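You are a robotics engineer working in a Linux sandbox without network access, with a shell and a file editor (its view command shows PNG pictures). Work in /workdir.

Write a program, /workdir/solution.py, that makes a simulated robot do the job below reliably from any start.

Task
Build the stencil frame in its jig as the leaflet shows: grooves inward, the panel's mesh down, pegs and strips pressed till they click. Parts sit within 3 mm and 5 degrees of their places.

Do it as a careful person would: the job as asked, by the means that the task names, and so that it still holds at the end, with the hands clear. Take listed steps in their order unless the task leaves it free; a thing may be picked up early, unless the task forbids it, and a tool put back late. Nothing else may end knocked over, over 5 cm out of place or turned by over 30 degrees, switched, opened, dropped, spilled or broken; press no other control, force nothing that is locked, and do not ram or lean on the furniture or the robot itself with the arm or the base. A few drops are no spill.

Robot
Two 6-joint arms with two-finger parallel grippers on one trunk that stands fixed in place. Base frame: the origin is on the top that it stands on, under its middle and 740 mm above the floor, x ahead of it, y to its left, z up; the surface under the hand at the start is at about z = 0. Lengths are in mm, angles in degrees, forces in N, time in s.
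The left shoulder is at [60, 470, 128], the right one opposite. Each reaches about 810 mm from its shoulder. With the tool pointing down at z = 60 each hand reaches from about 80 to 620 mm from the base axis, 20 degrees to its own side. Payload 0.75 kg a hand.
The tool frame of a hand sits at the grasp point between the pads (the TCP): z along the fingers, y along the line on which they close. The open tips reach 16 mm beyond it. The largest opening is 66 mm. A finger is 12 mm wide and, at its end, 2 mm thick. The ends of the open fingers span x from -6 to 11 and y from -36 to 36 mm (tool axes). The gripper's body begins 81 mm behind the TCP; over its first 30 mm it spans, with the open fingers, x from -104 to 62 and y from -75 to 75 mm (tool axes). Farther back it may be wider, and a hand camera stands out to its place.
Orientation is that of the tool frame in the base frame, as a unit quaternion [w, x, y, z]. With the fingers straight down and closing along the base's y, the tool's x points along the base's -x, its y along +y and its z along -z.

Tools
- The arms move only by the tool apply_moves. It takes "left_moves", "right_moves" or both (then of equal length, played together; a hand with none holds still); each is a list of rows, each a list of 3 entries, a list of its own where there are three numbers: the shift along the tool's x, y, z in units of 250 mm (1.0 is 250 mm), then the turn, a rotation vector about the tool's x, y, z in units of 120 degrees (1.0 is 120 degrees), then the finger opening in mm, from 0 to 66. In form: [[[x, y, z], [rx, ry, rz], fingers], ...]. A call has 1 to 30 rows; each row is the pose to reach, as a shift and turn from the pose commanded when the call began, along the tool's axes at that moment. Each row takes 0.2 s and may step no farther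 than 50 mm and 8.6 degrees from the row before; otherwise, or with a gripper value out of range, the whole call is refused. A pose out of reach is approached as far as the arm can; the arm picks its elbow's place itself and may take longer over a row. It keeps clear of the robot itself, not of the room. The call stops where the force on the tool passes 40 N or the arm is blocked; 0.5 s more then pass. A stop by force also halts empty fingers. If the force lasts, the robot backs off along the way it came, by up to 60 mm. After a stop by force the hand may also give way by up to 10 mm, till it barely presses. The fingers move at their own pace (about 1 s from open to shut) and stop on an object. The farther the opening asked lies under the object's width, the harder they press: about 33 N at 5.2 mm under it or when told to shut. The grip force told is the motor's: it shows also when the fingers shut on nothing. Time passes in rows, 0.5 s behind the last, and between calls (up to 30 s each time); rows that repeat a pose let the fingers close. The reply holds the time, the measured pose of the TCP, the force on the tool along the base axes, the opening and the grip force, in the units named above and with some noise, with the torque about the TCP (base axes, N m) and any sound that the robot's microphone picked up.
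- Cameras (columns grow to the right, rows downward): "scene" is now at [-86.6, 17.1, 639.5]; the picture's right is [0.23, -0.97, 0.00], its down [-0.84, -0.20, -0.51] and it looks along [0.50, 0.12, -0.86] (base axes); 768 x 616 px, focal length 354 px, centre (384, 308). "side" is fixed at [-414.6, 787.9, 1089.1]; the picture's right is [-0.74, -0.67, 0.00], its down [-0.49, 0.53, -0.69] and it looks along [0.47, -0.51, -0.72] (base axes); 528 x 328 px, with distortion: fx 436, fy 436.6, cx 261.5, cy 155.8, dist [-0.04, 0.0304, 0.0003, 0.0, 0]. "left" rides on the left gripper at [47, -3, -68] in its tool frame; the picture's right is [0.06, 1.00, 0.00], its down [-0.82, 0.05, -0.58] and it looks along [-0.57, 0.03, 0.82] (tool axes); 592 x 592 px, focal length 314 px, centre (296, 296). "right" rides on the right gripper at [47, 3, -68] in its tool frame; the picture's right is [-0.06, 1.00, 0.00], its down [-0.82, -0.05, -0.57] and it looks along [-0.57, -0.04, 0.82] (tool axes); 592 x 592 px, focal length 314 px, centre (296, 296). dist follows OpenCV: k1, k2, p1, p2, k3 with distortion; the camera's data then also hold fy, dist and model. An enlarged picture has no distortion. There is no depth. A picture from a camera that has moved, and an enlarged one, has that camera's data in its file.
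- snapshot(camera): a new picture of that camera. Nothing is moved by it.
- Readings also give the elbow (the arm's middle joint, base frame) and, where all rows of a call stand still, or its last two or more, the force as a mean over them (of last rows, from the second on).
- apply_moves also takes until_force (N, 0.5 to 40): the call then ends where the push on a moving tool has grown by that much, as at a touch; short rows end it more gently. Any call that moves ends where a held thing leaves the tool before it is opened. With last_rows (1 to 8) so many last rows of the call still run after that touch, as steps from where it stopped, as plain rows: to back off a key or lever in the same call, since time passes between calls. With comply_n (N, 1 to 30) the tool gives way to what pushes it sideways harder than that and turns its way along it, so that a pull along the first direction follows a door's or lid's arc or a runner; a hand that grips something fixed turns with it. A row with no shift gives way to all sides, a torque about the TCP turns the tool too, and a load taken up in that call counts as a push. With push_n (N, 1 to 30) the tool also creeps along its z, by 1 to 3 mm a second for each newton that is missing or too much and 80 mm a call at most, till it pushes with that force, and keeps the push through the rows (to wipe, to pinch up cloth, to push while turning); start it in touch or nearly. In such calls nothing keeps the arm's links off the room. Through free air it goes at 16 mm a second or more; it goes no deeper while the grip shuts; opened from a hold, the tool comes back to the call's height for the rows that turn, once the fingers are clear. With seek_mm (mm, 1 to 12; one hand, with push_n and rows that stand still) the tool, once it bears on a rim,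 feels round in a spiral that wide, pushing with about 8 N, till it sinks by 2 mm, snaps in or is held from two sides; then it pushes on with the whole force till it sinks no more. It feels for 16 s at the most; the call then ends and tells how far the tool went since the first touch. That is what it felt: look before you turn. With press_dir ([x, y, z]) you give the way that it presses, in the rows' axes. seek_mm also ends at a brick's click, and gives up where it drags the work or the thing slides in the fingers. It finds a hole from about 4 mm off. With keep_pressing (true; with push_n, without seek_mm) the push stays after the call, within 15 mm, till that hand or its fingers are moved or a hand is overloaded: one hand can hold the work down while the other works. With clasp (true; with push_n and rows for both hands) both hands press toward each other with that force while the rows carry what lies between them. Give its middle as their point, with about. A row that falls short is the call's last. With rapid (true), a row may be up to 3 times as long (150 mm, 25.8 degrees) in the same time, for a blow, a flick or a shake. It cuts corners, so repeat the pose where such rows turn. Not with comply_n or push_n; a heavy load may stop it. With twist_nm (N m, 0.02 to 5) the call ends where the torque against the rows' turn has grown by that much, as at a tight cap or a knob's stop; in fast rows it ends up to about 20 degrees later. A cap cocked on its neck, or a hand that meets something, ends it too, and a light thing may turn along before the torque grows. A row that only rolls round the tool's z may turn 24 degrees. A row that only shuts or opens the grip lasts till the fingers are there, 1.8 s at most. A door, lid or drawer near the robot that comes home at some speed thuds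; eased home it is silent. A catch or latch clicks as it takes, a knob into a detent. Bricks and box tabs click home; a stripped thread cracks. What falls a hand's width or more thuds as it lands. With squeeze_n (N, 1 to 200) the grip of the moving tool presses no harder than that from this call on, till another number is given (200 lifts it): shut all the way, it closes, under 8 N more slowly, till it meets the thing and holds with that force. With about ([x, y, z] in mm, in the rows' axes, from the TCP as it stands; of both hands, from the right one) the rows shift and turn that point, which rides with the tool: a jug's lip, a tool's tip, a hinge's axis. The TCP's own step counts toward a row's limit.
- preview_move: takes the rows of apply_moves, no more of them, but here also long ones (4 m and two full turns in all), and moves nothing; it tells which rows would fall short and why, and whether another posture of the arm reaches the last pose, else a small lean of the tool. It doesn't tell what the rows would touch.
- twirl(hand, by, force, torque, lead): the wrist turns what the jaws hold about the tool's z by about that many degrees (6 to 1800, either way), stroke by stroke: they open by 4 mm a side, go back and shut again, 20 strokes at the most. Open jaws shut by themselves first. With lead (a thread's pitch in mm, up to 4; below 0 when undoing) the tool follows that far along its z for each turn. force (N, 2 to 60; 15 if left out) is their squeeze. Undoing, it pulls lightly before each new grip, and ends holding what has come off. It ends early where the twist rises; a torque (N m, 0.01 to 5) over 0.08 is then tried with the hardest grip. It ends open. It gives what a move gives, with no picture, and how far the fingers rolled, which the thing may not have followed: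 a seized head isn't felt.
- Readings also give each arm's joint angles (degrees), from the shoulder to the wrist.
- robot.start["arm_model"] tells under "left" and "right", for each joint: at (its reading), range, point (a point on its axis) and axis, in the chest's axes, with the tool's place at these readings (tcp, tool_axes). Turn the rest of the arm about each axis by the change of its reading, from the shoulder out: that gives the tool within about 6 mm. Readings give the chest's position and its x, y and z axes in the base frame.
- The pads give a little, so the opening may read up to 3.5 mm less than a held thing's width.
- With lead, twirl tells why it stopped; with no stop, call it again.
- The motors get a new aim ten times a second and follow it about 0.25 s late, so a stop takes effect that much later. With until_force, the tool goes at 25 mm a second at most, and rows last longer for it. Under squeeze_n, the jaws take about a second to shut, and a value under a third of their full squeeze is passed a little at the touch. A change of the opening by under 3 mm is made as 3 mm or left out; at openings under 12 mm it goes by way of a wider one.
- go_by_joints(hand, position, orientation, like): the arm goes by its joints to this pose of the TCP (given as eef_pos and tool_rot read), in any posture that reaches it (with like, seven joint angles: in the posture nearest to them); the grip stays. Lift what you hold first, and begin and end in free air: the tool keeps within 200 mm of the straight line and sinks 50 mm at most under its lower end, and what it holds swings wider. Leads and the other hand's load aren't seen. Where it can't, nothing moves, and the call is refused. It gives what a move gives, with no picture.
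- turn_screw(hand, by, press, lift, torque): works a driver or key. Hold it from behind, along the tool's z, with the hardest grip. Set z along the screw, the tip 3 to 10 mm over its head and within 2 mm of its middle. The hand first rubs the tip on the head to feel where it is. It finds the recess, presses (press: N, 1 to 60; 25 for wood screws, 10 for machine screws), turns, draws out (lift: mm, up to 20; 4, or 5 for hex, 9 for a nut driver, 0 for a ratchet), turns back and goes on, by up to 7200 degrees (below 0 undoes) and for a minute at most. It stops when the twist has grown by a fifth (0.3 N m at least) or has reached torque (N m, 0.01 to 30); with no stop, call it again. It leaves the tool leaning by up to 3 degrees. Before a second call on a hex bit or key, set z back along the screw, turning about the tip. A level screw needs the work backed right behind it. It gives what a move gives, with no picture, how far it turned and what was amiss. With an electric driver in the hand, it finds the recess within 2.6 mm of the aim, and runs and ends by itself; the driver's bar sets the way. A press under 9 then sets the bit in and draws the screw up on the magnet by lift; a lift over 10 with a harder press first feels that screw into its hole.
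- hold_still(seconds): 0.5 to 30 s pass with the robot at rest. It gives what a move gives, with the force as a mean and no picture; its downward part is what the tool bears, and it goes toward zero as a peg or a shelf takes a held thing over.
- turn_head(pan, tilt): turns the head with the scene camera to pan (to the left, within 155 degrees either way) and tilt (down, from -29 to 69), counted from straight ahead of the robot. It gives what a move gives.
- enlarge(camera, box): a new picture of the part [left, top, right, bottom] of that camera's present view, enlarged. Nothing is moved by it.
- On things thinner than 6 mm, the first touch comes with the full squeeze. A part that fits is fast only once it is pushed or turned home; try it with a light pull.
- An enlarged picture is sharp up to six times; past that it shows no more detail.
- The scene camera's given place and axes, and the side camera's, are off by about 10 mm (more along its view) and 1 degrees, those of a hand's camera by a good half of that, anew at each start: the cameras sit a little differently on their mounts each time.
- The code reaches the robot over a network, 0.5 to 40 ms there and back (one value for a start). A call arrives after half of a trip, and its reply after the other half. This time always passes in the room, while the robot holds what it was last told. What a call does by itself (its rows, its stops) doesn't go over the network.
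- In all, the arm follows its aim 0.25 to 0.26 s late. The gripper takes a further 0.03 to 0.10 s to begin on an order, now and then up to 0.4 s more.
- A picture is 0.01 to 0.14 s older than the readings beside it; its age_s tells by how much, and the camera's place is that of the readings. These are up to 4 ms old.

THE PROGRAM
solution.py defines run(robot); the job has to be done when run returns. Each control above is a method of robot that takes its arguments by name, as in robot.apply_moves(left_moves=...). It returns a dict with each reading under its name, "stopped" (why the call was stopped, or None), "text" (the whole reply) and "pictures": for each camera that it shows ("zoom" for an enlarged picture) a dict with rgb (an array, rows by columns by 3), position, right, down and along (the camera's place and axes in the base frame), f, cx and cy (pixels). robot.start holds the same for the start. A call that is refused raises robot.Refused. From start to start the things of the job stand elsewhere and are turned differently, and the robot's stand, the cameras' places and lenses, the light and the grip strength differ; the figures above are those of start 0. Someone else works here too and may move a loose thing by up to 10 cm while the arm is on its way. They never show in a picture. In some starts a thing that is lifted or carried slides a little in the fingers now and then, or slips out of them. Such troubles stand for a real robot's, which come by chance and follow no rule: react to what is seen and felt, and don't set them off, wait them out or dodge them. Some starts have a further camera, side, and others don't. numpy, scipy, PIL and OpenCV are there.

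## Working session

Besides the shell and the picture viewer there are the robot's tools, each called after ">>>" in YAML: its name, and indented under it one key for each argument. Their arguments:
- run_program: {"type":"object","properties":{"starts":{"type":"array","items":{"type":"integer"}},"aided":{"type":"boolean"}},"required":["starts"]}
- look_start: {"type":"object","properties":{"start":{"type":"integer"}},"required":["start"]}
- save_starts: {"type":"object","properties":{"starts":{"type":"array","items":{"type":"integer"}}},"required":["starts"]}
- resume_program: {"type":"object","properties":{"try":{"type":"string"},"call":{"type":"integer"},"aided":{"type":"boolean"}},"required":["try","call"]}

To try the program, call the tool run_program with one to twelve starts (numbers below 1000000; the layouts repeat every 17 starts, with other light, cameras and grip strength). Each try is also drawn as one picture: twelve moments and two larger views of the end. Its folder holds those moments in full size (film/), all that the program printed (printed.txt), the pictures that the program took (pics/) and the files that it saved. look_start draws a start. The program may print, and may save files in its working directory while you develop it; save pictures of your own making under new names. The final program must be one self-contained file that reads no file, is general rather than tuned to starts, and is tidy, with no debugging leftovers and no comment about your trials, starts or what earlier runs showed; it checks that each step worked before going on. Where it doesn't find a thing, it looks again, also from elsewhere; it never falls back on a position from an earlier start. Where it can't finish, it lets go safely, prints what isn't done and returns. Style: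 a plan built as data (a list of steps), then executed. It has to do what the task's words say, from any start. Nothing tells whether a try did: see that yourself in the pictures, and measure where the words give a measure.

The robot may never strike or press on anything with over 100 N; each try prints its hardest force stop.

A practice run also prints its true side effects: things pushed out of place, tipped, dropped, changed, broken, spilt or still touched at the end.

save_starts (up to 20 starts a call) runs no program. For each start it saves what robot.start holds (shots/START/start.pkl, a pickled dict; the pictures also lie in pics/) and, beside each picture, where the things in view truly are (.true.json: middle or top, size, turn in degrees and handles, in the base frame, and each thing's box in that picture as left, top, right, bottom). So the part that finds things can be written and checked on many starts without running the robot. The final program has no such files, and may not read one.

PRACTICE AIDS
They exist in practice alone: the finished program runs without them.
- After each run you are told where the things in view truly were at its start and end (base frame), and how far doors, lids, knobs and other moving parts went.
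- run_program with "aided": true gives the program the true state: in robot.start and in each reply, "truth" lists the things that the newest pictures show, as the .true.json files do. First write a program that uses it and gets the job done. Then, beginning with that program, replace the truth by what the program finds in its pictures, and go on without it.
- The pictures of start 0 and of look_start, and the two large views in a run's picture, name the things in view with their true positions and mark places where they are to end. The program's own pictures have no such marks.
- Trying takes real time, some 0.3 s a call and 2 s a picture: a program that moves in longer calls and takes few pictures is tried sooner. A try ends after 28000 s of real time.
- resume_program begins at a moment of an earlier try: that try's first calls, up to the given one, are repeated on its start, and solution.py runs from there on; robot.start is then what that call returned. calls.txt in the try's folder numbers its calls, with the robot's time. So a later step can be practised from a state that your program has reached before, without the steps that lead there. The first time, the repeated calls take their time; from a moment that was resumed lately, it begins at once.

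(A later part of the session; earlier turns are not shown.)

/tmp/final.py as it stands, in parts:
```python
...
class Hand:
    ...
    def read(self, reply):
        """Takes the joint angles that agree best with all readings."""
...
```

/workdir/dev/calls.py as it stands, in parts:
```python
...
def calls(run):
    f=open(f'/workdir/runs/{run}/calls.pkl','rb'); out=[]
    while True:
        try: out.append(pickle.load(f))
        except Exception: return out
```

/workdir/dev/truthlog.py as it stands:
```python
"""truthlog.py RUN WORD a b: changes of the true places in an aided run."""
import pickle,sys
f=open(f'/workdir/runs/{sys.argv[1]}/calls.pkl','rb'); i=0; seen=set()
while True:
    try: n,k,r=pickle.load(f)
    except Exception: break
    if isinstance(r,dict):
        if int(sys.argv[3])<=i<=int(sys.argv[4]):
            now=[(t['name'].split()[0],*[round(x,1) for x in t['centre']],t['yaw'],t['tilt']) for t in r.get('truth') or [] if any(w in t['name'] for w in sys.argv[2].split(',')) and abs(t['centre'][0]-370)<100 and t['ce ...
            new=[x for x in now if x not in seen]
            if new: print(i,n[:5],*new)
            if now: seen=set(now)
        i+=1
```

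```bash
cd /workdir && grep -n "STEP\|TROUBLE" runs/039_start181/out.txt | cut -c1-160 | head -40; echo; grep -n "STEP\|TROUBLE" runs/039_start182/out.txt | cut -c1-160 | head -60
```

```text
1:STEP find the jig and the parts 0 0.0 108
4:STEP calibrate the left arm 10 5.0 296
9:STEP calibrate the right arm 44 73.7 352
14:STEP seat long bar 1 74 125.3 352
31:STEP seat long bar 2 99 159.3 353
51:STEP seat short bar 1 135 212.2 353
71:STEP seat short bar 2 161 249.3 353
93:STEP seat peg 1 201 316.0 372
115:STEP press peg 1 till it clicks 242 395.1 372
120:STEP seat peg 2 250 408.1 372
145:TROUBLE seat peg 2 a bar seems to have been pushed out of its place 280 [('fit_part', 2710), ('bring', 2687), ('seat', 2624)]
164:STEP seat short bar 2 296 503.0 417
184:STEP seat peg 2 334 552.5 417
201:STEP press peg 2 till it clicks 362 605.5 417
207:STEP seat peg 3 371 620.3 417
230:STEP press peg 3 till it clicks 416 695.0 417
236:STEP seat peg 4 424 708.2 417
254:STEP press peg 4 till it clicks 451 755.2 417
260:STEP seat panel 1 460 772.3 417
280:STEP seat strip 1 486 811.2 417
300:STEP press strip 1 till it clicks 522 880.4 417
306:STEP seat strip 2 533 901.9 417
324:STEP press strip 2 till it clicks 556 941.2 417
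328:STEP seat strip 3 562 951.0 417
372:STEP press strip 3 till it clicks 610 1033.3 417
378:STEP seat strip 4 618 1050.2 417
430:STEP press strip 4 till it clicks 691 1159.8 417
435:STEP seat strip 5 698 1174.5 417
449:STEP press strip 5 till it clicks 718 1204.8 417
454:STEP seat strip 6 726 1218.9 417
474:STEP press strip 6 till it clicks 758 1264.0 417
479:STEP clear the hands and look the frame over 765 1277.3 417

1:STEP find the jig and the parts 0 0.0 109
4:STEP calibrate the left arm 10 5.4 296
9:STEP calibrate the right arm 42 65.4 345
14:STEP seat long bar 1 73 120.8 351
31:STEP seat long bar 2 101 158.8 352
48:STEP seat short bar 1 134 205.4 352
65:STEP seat short bar 2 165 251.2 352
87:STEP seat peg 1 209 322.7 374
120:STEP press peg 1 till it clicks 278 426.7 405
126:STEP seat peg 2 286 440.4 405
137:TROUBLE seat peg 2 a bar seems to have been pushed out of its place 304 [('fit_part', 2710), ('bring', 2687), ('seat', 2624)]
157:STEP seat short bar 2 320 504.6 405
174:STEP seat peg 2 352 547.8 405
198:STEP press peg 2 till it clicks 398 644.2 405
204:STEP seat peg 3 407 658.1 405
227:STEP press peg 3 till it clicks 455 737.5 405
234:STEP seat peg 4 464 752.5 405
263:STEP press peg 4 till it clicks 513 837.0 405
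268:STEP seat panel 1 520 848.7 405
286:STEP seat strip 1 544 889.3 405
300:STEP press strip 1 till it clicks 568 934.3 405
306:STEP seat strip 2 577 949.3 405
321:STEP press strip 2 till it clicks 598 981.2 405
327:STEP seat strip 3 606 994.1 405
343:STEP press strip 3 till it clicks 628 1031.8 405
347:STEP seat strip 4 635 1046.1 405
369:STEP press strip 4 till it clicks 671 1113.4 405
374:STEP seat strip 5 678 1124.8 405
446:STEP press strip 5 till it clicks 785 1318.6 405
451:STEP seat strip 6 793 1335.2 405
507:STEP press strip 6 till it clicks 864 1475.3 405
514:STEP clear the hands and look the frame over 874 1493.1 405
```

```bash
cd /workdir && grep -n "def seek_bar" -A60 src/*.py | cut -d: -f2- | cut -c1-170 | head -120; grep -n "seek_bar" src/*.py
```

```text
81:    def seek_bar(self, bar):
 a long one's can only go inward, a short one's outward."""
2]
src/n_watch.py-84-        ends = np.array(list(itertools.product((0, 5, 10), repeat=2))) * (1 if bar.kind == 'long bar' else -1)
src/n_watch.py-85-        guesses = [PLACES[bar.kind][bar.place] @ pose(rot_z(math.degrees((b - a) / 2 / bar.shape.high[0])), (a + b) / 2 * Y) for a, b in ends]
src/n_watch.py-86-        there, *elsewhere = [rated(bar.kind, at, self.views, bodies, 3, sigma=IN_ITS_PLACE[False]) for at in [bar.pose] + guesses]
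 seen.score)
src/n_watch.py-88-        say('    seek bar', bar.kind, bar.place, there.score, found.score, found.edges, gap(bar.pose, there.pose)[[0, 1, 5]], gap(bar.pose, found.pose)[

src/n_watch.py-90-            bar.pose = nudged(bar.pose, gap(bar.pose, found.pose) * ON_THE_LEVEL)
src/n_watch.py-91-

src/n_watch.py-93-        """Tries guesses till one fits well, and keeps what the best of them tells. Gives its score."""
src/n_watch.py-94-        fits = []

src/n_watch.py-96-            fits.append(self.fit(guess, pivot, doubt, reach, held))

src/n_watch.py-98-                break
 fit[0])
src/n_watch.py-100-        self.frames = {}

src/n_watch.py-102-            self.frames[hand], view.camera = view.camera @ inverse(camera), camera

src/n_watch.py-104-            self.part.pose = at

src/n_watch.py-106-                bar.pose = found

src/n_watch.py-108-                    self.seek_bar(bar)
src/n_watch.py-109-        return score
src/n_watch.py-110-


src/n_watch.py-113-            raise Trouble('the jig is not where it was')
src/n_watch.py-114-
src/n_watch.py-115-

src/n_watch.py-117-    """Measures how a part lies in the fingers. Gives, for each hand, the move from true poses to those to send it to."""
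src/n_watch.py-118-    part = hand.held
src/n_watch.py-119-    look = Look(cell, part, [hand] + [helper] * bool(helper), zoom)
src/n_watch.py-120-    pivot = hand.tool @ pose(at=PINCH)
src/n_watch.py-121-    guesses = [(hand.tool @ inverse(grip), 2.5) for grip in (hand.grip, *grips)]
src/n_watch.py-122-    guesses += [(guesses[0][0] @ pose(rot_x(180), 9 * UP), 2.5)] * (part.kind == 'strip' and helper is not None)      # the other way up
3] * (1, 0, 1))] + [pose(rot_y(angle)) for angle in (6, -6, 14, -14, 30, -30)]
src/n_watch.py-124-    guesses += [(pivot @ slip @ inverse(pivot) @ guesses[0][0], 6) for slip in slips]

src/n_watch.py-126-        raise Trouble(f'the {part.kind} is not in the fingers as it should be')
src/n_watch.py-127-    hand.grip = inverse(look.frames[hand] @ part.pose) @ hand.tool
src/n_watch.py-128-    look.check_jig()
src/n_watch.py-129-    return look.frames
src/n_watch.py-130-
src/n_watch.py-131-

src/n_watch.py-133-    """Measures where a part has come to lie in the frame."""
src/n_watch.py-134-    tilts = [np.eye(3), rot_y(4), rot_y(-4), rot_x(6), rot_x(-6)]        # as if caught on a rim
src/n_watch.py-135-    guesses = [(part.pose, 2.5), (part.pose, 6)] + [(part.pose @ pose(tilt, 6 * Z), 8) for tilt in tilts]
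src/n_watch.py-136-    look = Look(cell, part, hands)

src/n_watch.py-138-        raise Trouble(f'the {part.kind} is not to be seen in its place')
src/n_watch.py-139-    look.check_jig()
src/n_watch.py-140-
src/n_watch.py-141-
src/n_watch.py:81:    def seek_bar(self, bar):
src/n_watch.py:108:                    self.seek_bar(bar)
```

```bash
cd /workdir && python3 dev/truthlog.py 039_start181 short,jig 190 335 | cut -c1-200 | head -40; echo; python3 dev/truthlog.py 039_start182 short,jig 195 352 | cut -c1-200 | head -40; sed -n 85,120p runs/039_start182/out.txt | cut -c1-170
```

```text
190 apply ('short', 371.0, -32.0, 33.0, 0.0, 0) ('short', 369.0, 193.0, 50.0, -180.0, 0) ('frame', 370.0, 80.0, 21.0, -90.0, 0)
193 apply ('short', 370.0, 195.0, 47.0, 180.0, 1)
194 apply ('short', 368.0, 197.0, 35.0, 180.0, 1)
195 apply ('short', 370.0, 193.0, 35.0, -180.0, 0)
198 apply ('short', 370.0, 193.0, 33.0, -180.0, 0)
213 apply ('frame', 370.0, 80.0, 21.0, -90.0, 0)
221 apply ('frame', 370.0, 80.0, 21.0, -90.0, 0)
236 apply ('short', 370.0, -36.0, 33.0, -2.0, 0) ('short', 370.0, 193.0, 33.0, 180.0, 0)
237 apply ('short', 370.0, 193.0, 33.0, -180.0, 0)
240 apply ('short', 371.0, 193.0, 33.0, 180.0, 0)
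268 apply ('frame', 370.0, 80.0, 21.0, -90.0, 0)
304 apply ('short', 370.0, -35.0, 33.0, -2.0, 0)
305 apply ('short', 370.0, -35.0, 64.0, -2.0, 0)
307 apply ('short', 370.0, -33.0, 67.0, 0.0, 1)
308 apply ('short', 371.0, -32.0, 51.0, 0.0, 0)
309 apply ('frame', 370.0, 80.0, 21.0, -90.0, 0)
312 apply ('short', 370.0, -34.0, 46.0, 0.0, 1)
313 apply ('short', 370.0, -35.0, 45.0, 0.0, 0)
314 apply ('short', 370.0, -35.0, 47.0, 0.0, 0)
315 apply ('short', 371.0, -33.0, 47.0, 0.0, 1)
316 apply ('short', 369.0, -36.0, 47.0, 0.0, 0)
318 apply ('short', 371.0, -35.0, 47.0, 0.0, 1)
319 apply ('short', 370.0, -34.0, 47.0, 0.0, 1)
320 apply ('short', 369.0, -34.0, 39.0, 0.0, 0)
321 apply ('short', 370.0, -32.0, 36.0, 0.0, 0)
324 apply ('short', 371.0, -32.0, 35.0, 0.0, 1)
325 apply ('short', 370.0, -32.0, 35.0, 0.0, 0)
327 apply ('short', 370.0, -33.0, 33.0, 0.0, 0)
328 apply ('short', 370.0, -33.0, 37.0, 0.0, 1)
329 apply ('short', 369.0, -32.0, 36.0, 0.0, 1)
330 apply ('short', 370.0, -33.0, 33.0, 0.0, 0)
332 apply ('frame', 370.0, 80.0, 21.0, -90.0, 0)

195 apply ('short', 371.0, -32.0, 33.0, 0.0, 0) ('short', 372.0, 195.0, 48.0, 180.0, 1) ('frame', 370.0, 80.0, 21.0, -90.0, 0)
196 apply ('short', 371.0, 195.0, 46.0, 180.0, 1)
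197 apply ('short', 370.0, 196.0, 47.0, 180.0, 0)
199 apply ('short', 371.0, 195.0, 48.0, 180.0, 1)
200 apply ('short', 370.0, 196.0, 36.0, 180.0, 1)
201 apply ('short', 370.0, 193.0, 36.0, 180.0, 0)
204 apply ('short', 371.0, -33.0, 33.0, 0.0, 0) ('short', 371.0, 193.0, 34.0, -180.0, 0)
205 apply ('short', 371.0, 193.0, 34.0, 180.0, 0)
206 apply ('short', 371.0, 193.0, 33.0, 180.0, 0)
220 apply ('frame', 370.0, 80.0, 21.0, -90.0, 0)
260 apply ('short', 370.0, 193.0, 33.0, 180.0, 0)
266 apply ('short', 371.0, -35.0, 33.0, -1.0, 0) ('short', 371.0, 193.0, 33.0, 180.0, 0)
267 apply ('short', 371.0, 192.0, 33.0, 180.0, 0)
271 apply ('short', 370.0, 193.0, 33.0, 180.0, 0)
275 apply ('short', 371.0, 193.0, 33.0, 180.0, 0)
276 apply ('short', 371.0, 192.0, 33.0, 180.0, 0)
282 apply ('short', 371.0, 193.0, 33.0, 180.0, 0)
308 apply ('frame', 370.0, 80.0, 21.0, -90.0, 0)
326 apply ('short', 371.0, -36.0, 33.0, -1.0, 0)
327 apply ('short', 371.0, -36.0, 63.0, -1.0, 0)
329 apply ('short', 371.0, -33.0, 66.0, 0.0, 0)
330 apply ('short', 371.0, -33.0, 50.0, 0.0, 0)
331 apply ('frame', 370.0, 80.0, 21.0, -90.0, 0)
334 apply ('short', 371.0, -35.0, 45.0, 0.0, 0)
335 apply ('short', 369.0, -37.0, 34.0, 0.0, 1)
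336 apply ('short', 370.0, -32.0, 35.0, 0.0, 0)
339 apply ('short', 370.0, -35.0, 35.0, 0.0, 0)
340 apply ('short', 369.0, -33.0, 35.0, 0.0, 0)
341 apply ('short', 371.0, -33.0, 35.0, 0.0, 1)
342 apply ('short', 371.0, -33.0, 36.0, 0.0, 0)
343 apply ('short', 371.0, -32.0, 35.0, 0.0, 0)
344 apply ('short', 372.0, -32.0, 34.0, 0.0, 1)
347 apply ('short', 370.0, -34.0, 35.0, 0.0, 0)
348 apply ('short', 371.0, -33.0, 35.0, 0.0, 0)
349 apply ('short', 371.0, -33.0, 33.0, 0.0, 0)
    fit [-0.48 -0.25 -0.3  -0.23 -0.01 -0.18] [(220, 0.93), (220, 0.77)] cam 0.18 rest 463 0.87 #22@209
    seated 0.8 -0.22 [-0.25  0.48 -0.3  -0.01  0.23 -0.18]
STEP seat peg 1 209 322.7 374
  pick peg [ 184.39 -186.33   14.44] tilt 179.73 cost 6.9 [('right', 7.8, 21.8, 0), ('left', 18.0, 30.0, 84)]
    lying peg [-0.19  0.    0.1   0.47  0.56  0.02] 0.48 #23@212
    reach 0.53 [ 0.52  0.12  0.03 -0.21 -0.5   0.21]
    close 7.8 6.7 33.4
    fit [-0.05  0.1   0.16 -0.07  1.51 -0.  ] [(61, 0.68)] cam 0.0 rest 0 0.0 #24@217
  plan right inf 5.19 0 [('right', 6.7, 179), ('left', 18.0, 0)]
    fit [ 0.43 -0.07 -0.75 -0.42 -0.42  0.01] [(61, 0.79), (38, 0.83)] cam 0.17 rest 0 0.0 #25@223
    reach 0.43 [-0.22 -0.25  0.43 -0.03 -0.04  0.1 ]
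    close 18.0 16.3 32.7
    fit [-0.38  0.22  0.84 -0.53 -0.3   0.  ] [(30, 0.86), (73, 0.62)] cam 0.08 rest 0 0.0 #26@231
  plan left 1.4 -0.6 2 [('left', 16.3, 1)]
    helper 222.27
    fit [ 0.32  0.09 -0.78  1.84  1.07 -0.  ] [(31, 0.92), (48, 0.81)] cam 0.52 rest 668 0.81 #27@240
    bars [0.1, 0.3, 0.5, 0.6]
    hover 0.35 [-0.03 -0.08 -0.2  -0.22  0.16 -2.79]
    enter -1.21 [ 0.89  0.97 16.79  0.03 -0.02 -2.88] [0.88 1.  ]
    fit [ 0.04 -0.03  0.02  0.1   0.18  0.  ] [(30, 0.93), (48, 0.81)] cam 0.34 rest 724 0.79 #28@247
    bars [0.3, 0.5, 0.4, 1.1]
    hover 0.73 [-0.44 -0.02 -0.54  0.1   0.11 -0.42]
    enter -1.83 [ 0.32  0.38 16.17  0.26 -0.03 -0.4 ] [0.28 0.46]
    fit [ 0.   -0.01 -0.12  0.31 -0.34  0.  ] [(31, 0.91), (49, 0.81)] cam 0.43 rest 679 0.79 #29@254
    bars [0.2, 0.3, 0.3, 0.9]
    hover 1.16 [-0.47 -0.52  0.38  0.15  0.02 -0.7 ]
    enter -2.26 [-0.4  -0.52 15.74  0.    0.09 -0.76] [-0.45 -0.5 ]
    fit [ 0.03  0.05 -0.05 -0.03  0.23  0.01] [(31, 0.92), (50, 0.82)] cam 0.14 rest 720 0.8 #30@262
    bars [0.2, 0.5, 0.2, 0.5]
    hover 0.43 [0.13 0.22 0.17 0.1  0.19 2.6 ]
    enter -4.37 [-0.73 -0.52 13.63 -0.38  0.62  3.01] [-0.91 -0.59]
    lower 1.09 [-0.1  -0.64 -1.17  0.11  0.03 -2.18]
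    push left 5 [-0.9  -1.59 -0.  ] [3.5, -2.8, 11.5] False
    pinned [-0.07 -0.43  6.09]
    drawn [0.95 0.46 6.33]
STEP press peg 1 till it clicks 278 426.7 405
```

```bash
cd /workdir && cat > /tmp/x.py <<'E'
import pickle,sys,numpy as np
f=open(f'/workdir/runs/{sys.argv[1]}/calls.pkl','rb'); i=0
while True:
    try: n,k,r=pickle.load(f)
    except Exception: break
    if isinstance(r,dict):
        if int(sys.argv[2])<=i<=int(sys.argv[3]):
            now=[(t['name'].split()[0],*[round(x,1) for x in t['centre']],t['yaw']) for t in r.get('truth') or [] if 'bar' in t['name']]
            print(i,n[:5],r.get('left_eef_pos'),r.get('right_eef_pos'),now)
        i+=1
E
python3 /tmp/x.py 039_start182 204 268 | cut -c1-260
```

```text
204 apply [426.5, 192.5, 45.1] [319.1, 65.1, 95.7] [('long', 454.0, 80.0, 33.0, 90.0), ('short', 371.0, -33.0, 33.0, 0.0), ('long', 287.0, 80.0, 33.0, -90.0), ('short', 371.0, 193.0, 34.0, -180.0)]
205 apply [426.6, 192.7, 45.0] [319.1, 65.2, 95.7] [('long', 454.0, 80.0, 33.0, 90.0), ('short', 371.0, -33.0, 33.0, 0.0), ('long', 287.0, 80.0, 33.0, -90.0), ('short', 371.0, 193.0, 34.0, 180.0)]
206 apply [426.6, 192.7, 45.0] [319.1, 65.2, 95.7] [('long', 454.0, 80.0, 33.0, 90.0), ('short', 371.0, -33.0, 33.0, 0.0), ('long', 287.0, 80.0, 33.0, -90.0), ('short', 371.0, 193.0, 33.0, 180.0)]
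207 apply [441.1, 193.4, 96.7] [319.1, 65.2, 95.7] [('long', 454.0, 80.0, 33.0, 90.0), ('short', 371.0, -33.0, 33.0, 0.0), ('long', 287.0, 80.0, 33.0, -90.0), ('short', 371.0, 193.0, 33.0, 180.0)]
208 snaps None None [('long', 454.0, 80.0, 33.0, 90.0), ('short', 371.0, -33.0, 33.0, 0.0), ('long', 287.0, 80.0, 33.0, -90.0), ('short', 371.0, 193.0, 33.0, 180.0)]
209 snaps None None [('long', 454.0, 80.0, 33.0, 90.0), ('short', 371.0, -33.0, 33.0, 0.0), ('long', 287.0, 80.0, 33.0, -90.0), ('short', 371.0, 193.0, 33.0, 180.0)]
210 apply [310.8, 536.1, 300.3] [319.0, 65.2, 95.7] [('long', 454.0, 80.0, 33.0, 90.0), ('short', 371.0, -33.0, 33.0, 0.0), ('long', 287.0, 80.0, 33.0, -90.0), ('short', 371.0, 193.0, 33.0, 180.0)]
211 apply [310.1, 536.3, 300.4] [183.0, -98.8, 90.0] [('long', 454.0, 80.0, 33.0, 90.0), ('short', 371.0, -33.0, 33.0, 0.0), ('long', 287.0, 80.0, 33.0, -90.0), ('short', 371.0, 193.0, 33.0, 180.0)]
212 snaps None None [('long', 454.0, 80.0, 33.0, 90.0), ('short', 371.0, -33.0, 33.0, 0.0), ('long', 287.0, 80.0, 33.0, -90.0), ('short', 371.0, 193.0, 33.0, 180.0)]
213 apply [310.1, 536.3, 300.4] [183.2, -99.1, 53.1] [('long', 454.0, 80.0, 33.0, 90.0), ('short', 371.0, -33.0, 33.0, 0.0), ('long', 287.0, 80.0, 33.0, -90.0), ('short', 371.0, 193.0, 33.0, 180.0)]
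214 apply [310.1, 536.3, 300.4] [183.0, -99.2, 35.3] [('long', 454.0, 80.0, 33.0, 90.0), ('short', 371.0, -33.0, 33.0, 0.0), ('long', 287.0, 80.0, 33.0, -90.0), ('short', 371.0, 193.0, 33.0, 180.0)]
215 apply [310.0, 536.3, 300.4] [183.9, -98.8, 34.4] [('long', 454.0, 80.0, 33.0, 90.0), ('short', 371.0, -33.0, 33.0, 0.0), ('long', 287.0, 80.0, 33.0, -90.0), ('short', 371.0, 193.0, 33.0, 180.0)]
216 apply [310.0, 536.3, 300.4] [183.9, -99.7, 64.3] [('long', 454.0, 80.0, 33.0, 90.0), ('short', 371.0, -33.0, 33.0, 0.0), ('long', 287.0, 80.0, 33.0, -90.0), ('short', 371.0, 193.0, 33.0, 180.0)]
217 snaps None None [('long', 454.0, 80.0, 33.0, 90.0), ('short', 371.0, -33.0, 33.0, 0.0), ('long', 287.0, 80.0, 33.0, -90.0), ('short', 371.0, 193.0, 33.0, 180.0)]
218 apply [310.0, 536.3, 300.4] [275.5, -125.0, 120.6] [('long', 454.0, 80.0, 33.0, 90.0), ('short', 371.0, -33.0, 33.0, 0.0), ('long', 287.0, 80.0, 33.0, -90.0), ('short', 371.0, 193.0, 33.0, 180.0)]
219 apply [310.0, 536.3, 300.4] [194.4, -54.7, 183.1] [('long', 454.0, 80.0, 33.0, 90.0), ('short', 371.0, -33.0, 33.0, 0.0), ('long', 287.0, 80.0, 33.0, -90.0), ('short', 371.0, 193.0, 33.0, 180.0)]
220 apply [268.0, 31.2, 187.5] [194.4, -54.7, 183.2] [('long', 454.0, 80.0, 33.0, 90.0), ('short', 371.0, -33.0, 33.0, 0.0), ('long', 287.0, 80.0, 33.0, -90.0), ('short', 371.0, 193.0, 33.0, 180.0)]
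221 apply [264.2, 23.0, 183.5] [194.4, -54.7, 183.2] [('long', 454.0, 80.0, 33.0, 90.0), ('short', 371.0, -33.0, 33.0, 0.0), ('long', 287.0, 80.0, 33.0, -90.0), ('short', 371.0, 193.0, 33.0, 180.0)]
222 snaps None None [('long', 454.0, 80.0, 33.0, 90.0), ('short', 371.0, -33.0, 33.0, 0.0), ('long', 287.0, 80.0, 33.0, -90.0), ('short', 371.0, 193.0, 33.0, 180.0)]
223 snaps None None [('long', 454.0, 80.0, 33.0, 90.0), ('short', 371.0, -33.0, 33.0, 0.0), ('long', 287.0, 80.0, 33.0, -90.0), ('short', 371.0, 193.0, 33.0, 180.0)]
224 apply [241.5, -7.1, 189.5] [194.4, -54.7, 183.2] [('long', 454.0, 80.0, 33.0, 90.0), ('short', 371.0, -33.0, 33.0, 0.0), ('long', 287.0, 80.0, 33.0, -90.0), ('short', 371.0, 193.0, 33.0, 180.0)]
225 apply [229.6, -21.5, 191.2] [194.4, -54.7, 183.2] [('long', 454.0, 80.0, 33.0, 90.0), ('short', 371.0, -33.0, 33.0, 0.0), ('long', 287.0, 80.0, 33.0, -90.0), ('short', 371.0, 193.0, 33.0, 180.0)]
226 apply [229.7, -21.1, 192.7] [194.4, -54.7, 183.2] [('long', 454.0, 80.0, 33.0, 90.0), ('short', 371.0, -33.0, 33.0, 0.0), ('long', 287.0, 80.0, 33.0, -90.0), ('short', 371.0, 193.0, 33.0, 180.0)]
227 apply [229.6, -21.0, 192.9] [194.4, -54.7, 183.1] [('long', 454.0, 80.0, 33.0, 90.0), ('short', 371.0, -33.0, 33.0, 0.0), ('long', 287.0, 80.0, 33.0, -90.0), ('short', 371.0, 193.0, 33.0, 180.0)]
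228 apply [229.6, -21.0, 192.9] [194.4, -54.8, 183.1] [('long', 454.0, 80.0, 33.0, 90.0), ('short', 371.0, -33.0, 33.0, 0.0), ('long', 287.0, 80.0, 33.0, -90.0), ('short', 371.0, 193.0, 33.0, 180.0)]
229 apply [229.6, -21.0, 192.9] [162.4, -97.7, 189.3] [('long', 454.0, 80.0, 33.0, 90.0), ('short', 371.0, -33.0, 33.0, 0.0), ('long', 287.0, 80.0, 33.0, -90.0), ('short', 371.0, 193.0, 33.0, 180.0)]
230 snaps None None [('long', 454.0, 80.0, 33.0, 90.0), ('short', 371.0, -33.0, 33.0, 0.0), ('long', 287.0, 80.0, 33.0, -90.0), ('short', 371.0, 193.0, 33.0, 180.0)]
231 snaps None None [('long', 454.0, 80.0, 33.0, 90.0), ('short', 371.0, -33.0, 33.0, 0.0), ('long', 287.0, 80.0, 33.0, -90.0), ('short', 371.0, 193.0, 33.0, 180.0)]
232 apply [229.6, -21.0, 192.9] [370.0, -478.9, 245.9] [('long', 454.0, 80.0, 33.0, 90.0), ('short', 371.0, -33.0, 33.0, 0.0), ('long', 287.0, 80.0, 33.0, -90.0), ('short', 371.0, 193.0, 33.0, 180.0)]
233 apply [229.6, -21.0, 192.9] [311.2, -536.4, 300.6] [('long', 454.0, 80.0, 33.0, 90.0), ('short', 371.0, -33.0, 33.0, 0.0), ('long', 287.0, 80.0, 33.0, -90.0), ('short', 371.0, 193.0, 33.0, 180.0)]
234 apply [311.0, 82.5, 152.6] [311.2, -536.5, 300.6] [('long', 454.0, 80.0, 33.0, 90.0), ('short', 371.0, -33.0, 33.0, 0.0), ('long', 287.0, 80.0, 33.0, -90.0), ('short', 371.0, 193.0, 33.0, 180.0)]
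235 apply [451.0, 193.5, 104.2] [311.2, -536.5, 300.6] [('long', 454.0, 80.0, 33.0, 90.0), ('short', 371.0, -33.0, 33.0, 0.0), ('long', 287.0, 80.0, 33.0, -90.0), ('short', 371.0, 193.0, 33.0, 180.0)]
236 apply [449.0, 191.6, 87.6] [311.2, -536.5, 300.6] [('long', 454.0, 80.0, 33.0, 90.0), ('short', 371.0, -33.0, 33.0, 0.0), ('long', 287.0, 80.0, 33.0, -90.0), ('short', 371.0, 193.0, 33.0, 180.0)]
237 apply [448.9, 191.5, 87.5] [398.1, 66.4, 114.3] [('long', 454.0, 80.0, 33.0, 90.0), ('short', 371.0, -33.0, 33.0, 0.0), ('long', 287.0, 80.0, 33.0, -90.0), ('short', 371.0, 193.0, 33.0, 180.0)]
238 apply [448.9, 191.5, 87.5] [398.1, 66.4, 114.3] [('long', 454.0, 80.0, 33.0, 90.0), ('short', 371.0, -33.0, 33.0, 0.0), ('long', 287.0, 80.0, 33.0, -90.0), ('short', 371.0, 193.0, 33.0, 180.0)]
239 snaps None None [('long', 454.0, 80.0, 33.0, 90.0), ('short', 371.0, -33.0, 33.0, 0.0), ('long', 287.0, 80.0, 33.0, -90.0), ('short', 371.0, 193.0, 33.0, 180.0)]
240 enlar None None [('long', 454.0, 80.0, 33.0, 90.0), ('short', 371.0, -33.0, 33.0, 0.0), ('long', 287.0, 80.0, 33.0, -90.0), ('short', 371.0, 193.0, 33.0, 180.0)]
241 apply [451.3, 192.3, 83.9] [398.1, 66.4, 114.3] [('long', 454.0, 80.0, 33.0, 90.0), ('short', 371.0, -33.0, 33.0, 0.0), ('long', 287.0, 80.0, 33.0, -90.0), ('short', 371.0, 193.0, 33.0, 180.0)]
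242 apply [450.1, 193.0, 80.4] [398.1, 66.4, 114.3] [('long', 454.0, 80.0, 33.0, 90.0), ('short', 371.0, -33.0, 33.0, 0.0), ('long', 287.0, 80.0, 33.0, -90.0), ('short', 371.0, 193.0, 33.0, 180.0)]
243 apply [450.3, 192.7, 82.4] [398.1, 66.4, 114.3] [('long', 454.0, 80.0, 33.0, 90.0), ('short', 371.0, -33.0, 33.0, 0.0), ('long', 287.0, 80.0, 33.0, -90.0), ('short', 371.0, 193.0, 33.0, 180.0)]
244 apply [450.9, 192.1, 78.4] [398.1, 66.4, 114.3] [('long', 454.0, 80.0, 33.0, 90.0), ('short', 371.0, -33.0, 33.0, 0.0), ('long', 287.0, 80.0, 33.0, -90.0), ('short', 371.0, 193.0, 33.0, 180.0)]
245 apply [451.9, 191.3, 88.4] [398.1, 66.4, 114.3] [('long', 454.0, 80.0, 33.0, 90.0), ('short', 371.0, -33.0, 33.0, 0.0), ('long', 287.0, 80.0, 33.0, -90.0), ('short', 371.0, 193.0, 33.0, 180.0)]
246 snaps None None [('long', 454.0, 80.0, 33.0, 90.0), ('short', 371.0, -33.0, 33.0, 0.0), ('long', 287.0, 80.0, 33.0, -90.0), ('short', 371.0, 193.0, 33.0, 180.0)]
247 enlar None None [('long', 454.0, 80.0, 33.0, 90.0), ('short', 371.0, -33.0, 33.0, 0.0), ('long', 287.0, 80.0, 33.0, -90.0), ('short', 371.0, 193.0, 33.0, 180.0)]
248 apply [450.5, 191.5, 83.6] [398.1, 66.4, 114.3] [('long', 454.0, 80.0, 33.0, 90.0), ('short', 371.0, -33.0, 33.0, 0.0), ('long', 287.0, 80.0, 33.0, -90.0), ('short', 371.0, 193.0, 33.0, 180.0)]
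249 apply [450.5, 192.5, 81.0] [398.1, 66.4, 114.3] [('long', 454.0, 80.0, 33.0, 90.0), ('short', 371.0, -33.0, 33.0, 0.0), ('long', 287.0, 80.0, 33.0, -90.0), ('short', 371.0, 193.0, 33.0, 180.0)]
250 apply [450.4, 192.7, 82.5] [398.1, 66.4, 114.3] [('long', 454.0, 80.0, 33.0, 90.0), ('short', 371.0, -33.0, 33.0, 0.0), ('long', 287.0, 80.0, 33.0, -90.0), ('short', 371.0, 193.0, 33.0, 180.0)]
251 apply [450.5, 192.2, 78.2] [398.1, 66.4, 114.3] [('long', 454.0, 80.0, 33.0, 90.0), ('short', 371.0, -33.0, 33.0, 0.0), ('long', 287.0, 80.0, 33.0, -90.0), ('short', 371.0, 193.0, 33.0, 180.0)]
252 apply [450.5, 192.5, 87.8] [398.1, 66.4, 114.3] [('long', 454.0, 80.0, 33.0, 90.0), ('short', 371.0, -33.0, 33.0, 0.0), ('long', 287.0, 80.0, 33.0, -90.0), ('short', 371.0, 193.0, 33.0, 180.0)]
253 snaps None None [('long', 454.0, 80.0, 33.0, 90.0), ('short', 371.0, -33.0, 33.0, 0.0), ('long', 287.0, 80.0, 33.0, -90.0), ('short', 371.0, 193.0, 33.0, 180.0)]
254 enlar None None [('long', 454.0, 80.0, 33.0, 90.0), ('short', 371.0, -33.0, 33.0, 0.0), ('long', 287.0, 80.0, 33.0, -90.0), ('short', 371.0, 193.0, 33.0, 180.0)]
255 apply [449.3, 192.4, 81.5] [398.1, 66.4, 114.3] [('long', 454.0, 80.0, 33.0, 90.0), ('short', 371.0, -33.0, 33.0, 0.0), ('long', 287.0, 80.0, 33.0, -90.0), ('short', 371.0, 193.0, 33.0, 180.0)]
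256 apply [450.3, 193.3, 84.0] [398.1, 66.4, 114.3] [('long', 454.0, 80.0, 33.0, 90.0), ('short', 371.0, -33.0, 33.0, 0.0), ('long', 287.0, 80.0, 33.0, -90.0), ('short', 371.0, 193.0, 33.0, 180.0)]
257 apply [451.4, 191.8, 83.8] [398.1, 66.4, 114.3] [('long', 454.0, 80.0, 33.0, 90.0), ('short', 371.0, -33.0, 33.0, 0.0), ('long', 287.0, 80.0, 33.0, -90.0), ('short', 371.0, 193.0, 33.0, 180.0)]
258 apply [449.7, 192.9, 82.9] [398.1, 66.4, 114.3] [('long', 454.0, 80.0, 33.0, 90.0), ('short', 371.0, -33.0, 33.0, 0.0), ('long', 287.0, 80.0, 33.0, -90.0), ('short', 371.0, 193.0, 33.0, 180.0)]
259 apply [449.5, 193.0, 77.3] [398.1, 66.4, 114.3] [('long', 454.0, 80.0, 33.0, 90.0), ('short', 371.0, -33.0, 33.0, 0.0), ('long', 287.0, 80.0, 33.0, -90.0), ('short', 371.0, 193.0, 33.0, 180.0)]
260 apply [449.2, 192.8, 86.4] [398.1, 66.4, 114.3] [('long', 454.0, 80.0, 33.0, 90.0), ('short', 371.0, -33.0, 33.0, 0.0), ('long', 287.0, 80.0, 33.0, -90.0), ('short', 370.0, 193.0, 33.0, 180.0)]
261 snaps None None [('long', 454.0, 80.0, 33.0, 90.0), ('short', 371.0, -33.0, 33.0, 0.0), ('long', 287.0, 80.0, 33.0, -90.0), ('short', 370.0, 193.0, 33.0, 180.0)]
262 enlar None None [('long', 454.0, 80.0, 33.0, 90.0), ('short', 371.0, -33.0, 33.0, 0.0), ('long', 287.0, 80.0, 33.0, -90.0), ('short', 370.0, 193.0, 33.0, 180.0)]
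263 apply [450.1, 190.8, 85.3] [398.1, 66.4, 114.3] [('long', 454.0, 80.0, 33.0, 90.0), ('short', 371.0, -33.0, 33.0, 0.0), ('long', 287.0, 80.0, 33.0, -90.0), ('short', 370.0, 193.0, 33.0, 180.0)]
264 apply [450.5, 191.2, 83.9] [398.1, 66.4, 114.3] [('long', 454.0, 80.0, 33.0, 90.0), ('short', 371.0, -33.0, 33.0, 0.0), ('long', 287.0, 80.0, 33.0, -90.0), ('short', 370.0, 193.0, 33.0, 180.0)]
265 apply [450.6, 191.7, 82.9] [398.1, 66.4, 114.3] [('long', 454.0, 80.0, 33.0, 90.0), ('short', 371.0, -33.0, 33.0, 0.0), ('long', 287.0, 80.0, 33.0, -90.0), ('short', 370.0, 193.0, 33.0, 180.0)]
266 apply [449.8, 192.6, 75.4] [398.1, 66.4, 114.3] [('long', 454.0, 79.0, 33.0, 90.0), ('short', 371.0, -35.0, 33.0, -1.0), ('long', 287.0, 80.0, 33.0, -90.0), ('short', 371.0, 193.0, 33.0, 180.0)]
267 apply [449.8, 192.6, 72.0] [398.1, 66.4, 114.3] [('long', 454.0, 79.0, 33.0, 90.0), ('short', 371.0, -35.0, 33.0, -1.0), ('long', 287.0, 80.0, 33.0, -90.0), ('short', 371.0, 192.0, 33.0, 180.0)]
268 apply [449.8, 192.6, 72.0] [398.1, 66.4, 114.3] [('long', 454.0, 79.0, 33.0, 90.0), ('short', 371.0, -35.0, 33.0, -1.0), ('long', 287.0, 80.0, 33.0, -90.0), ('short', 371.0, 192.0, 33.0, 180.0)]
```

```bash
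cd /workdir && cp -r src /tmp/src_039 && python3 dev/final.py && cp solution.py /tmp/final_040.py && wc -l solution.py && grep -n "say(\|dbg\|truth\|open(\|pickle" solution.py | head; python3 -c "import ast;ast.parse(open('solution.py').read())"
```

```text
2840 lines; longest 148
unused local panel_guesses {'bodies'}
unused local slot_guesses {'bodies'}
unused local stick_guesses {'bodies'}
undefined set()
2840 solution.py
1474:def into_the_open(hand, room, bodies, rng):
1820:                way_out = into_the_open(hand, self.room(), self.beside(hand), self.rng)
```

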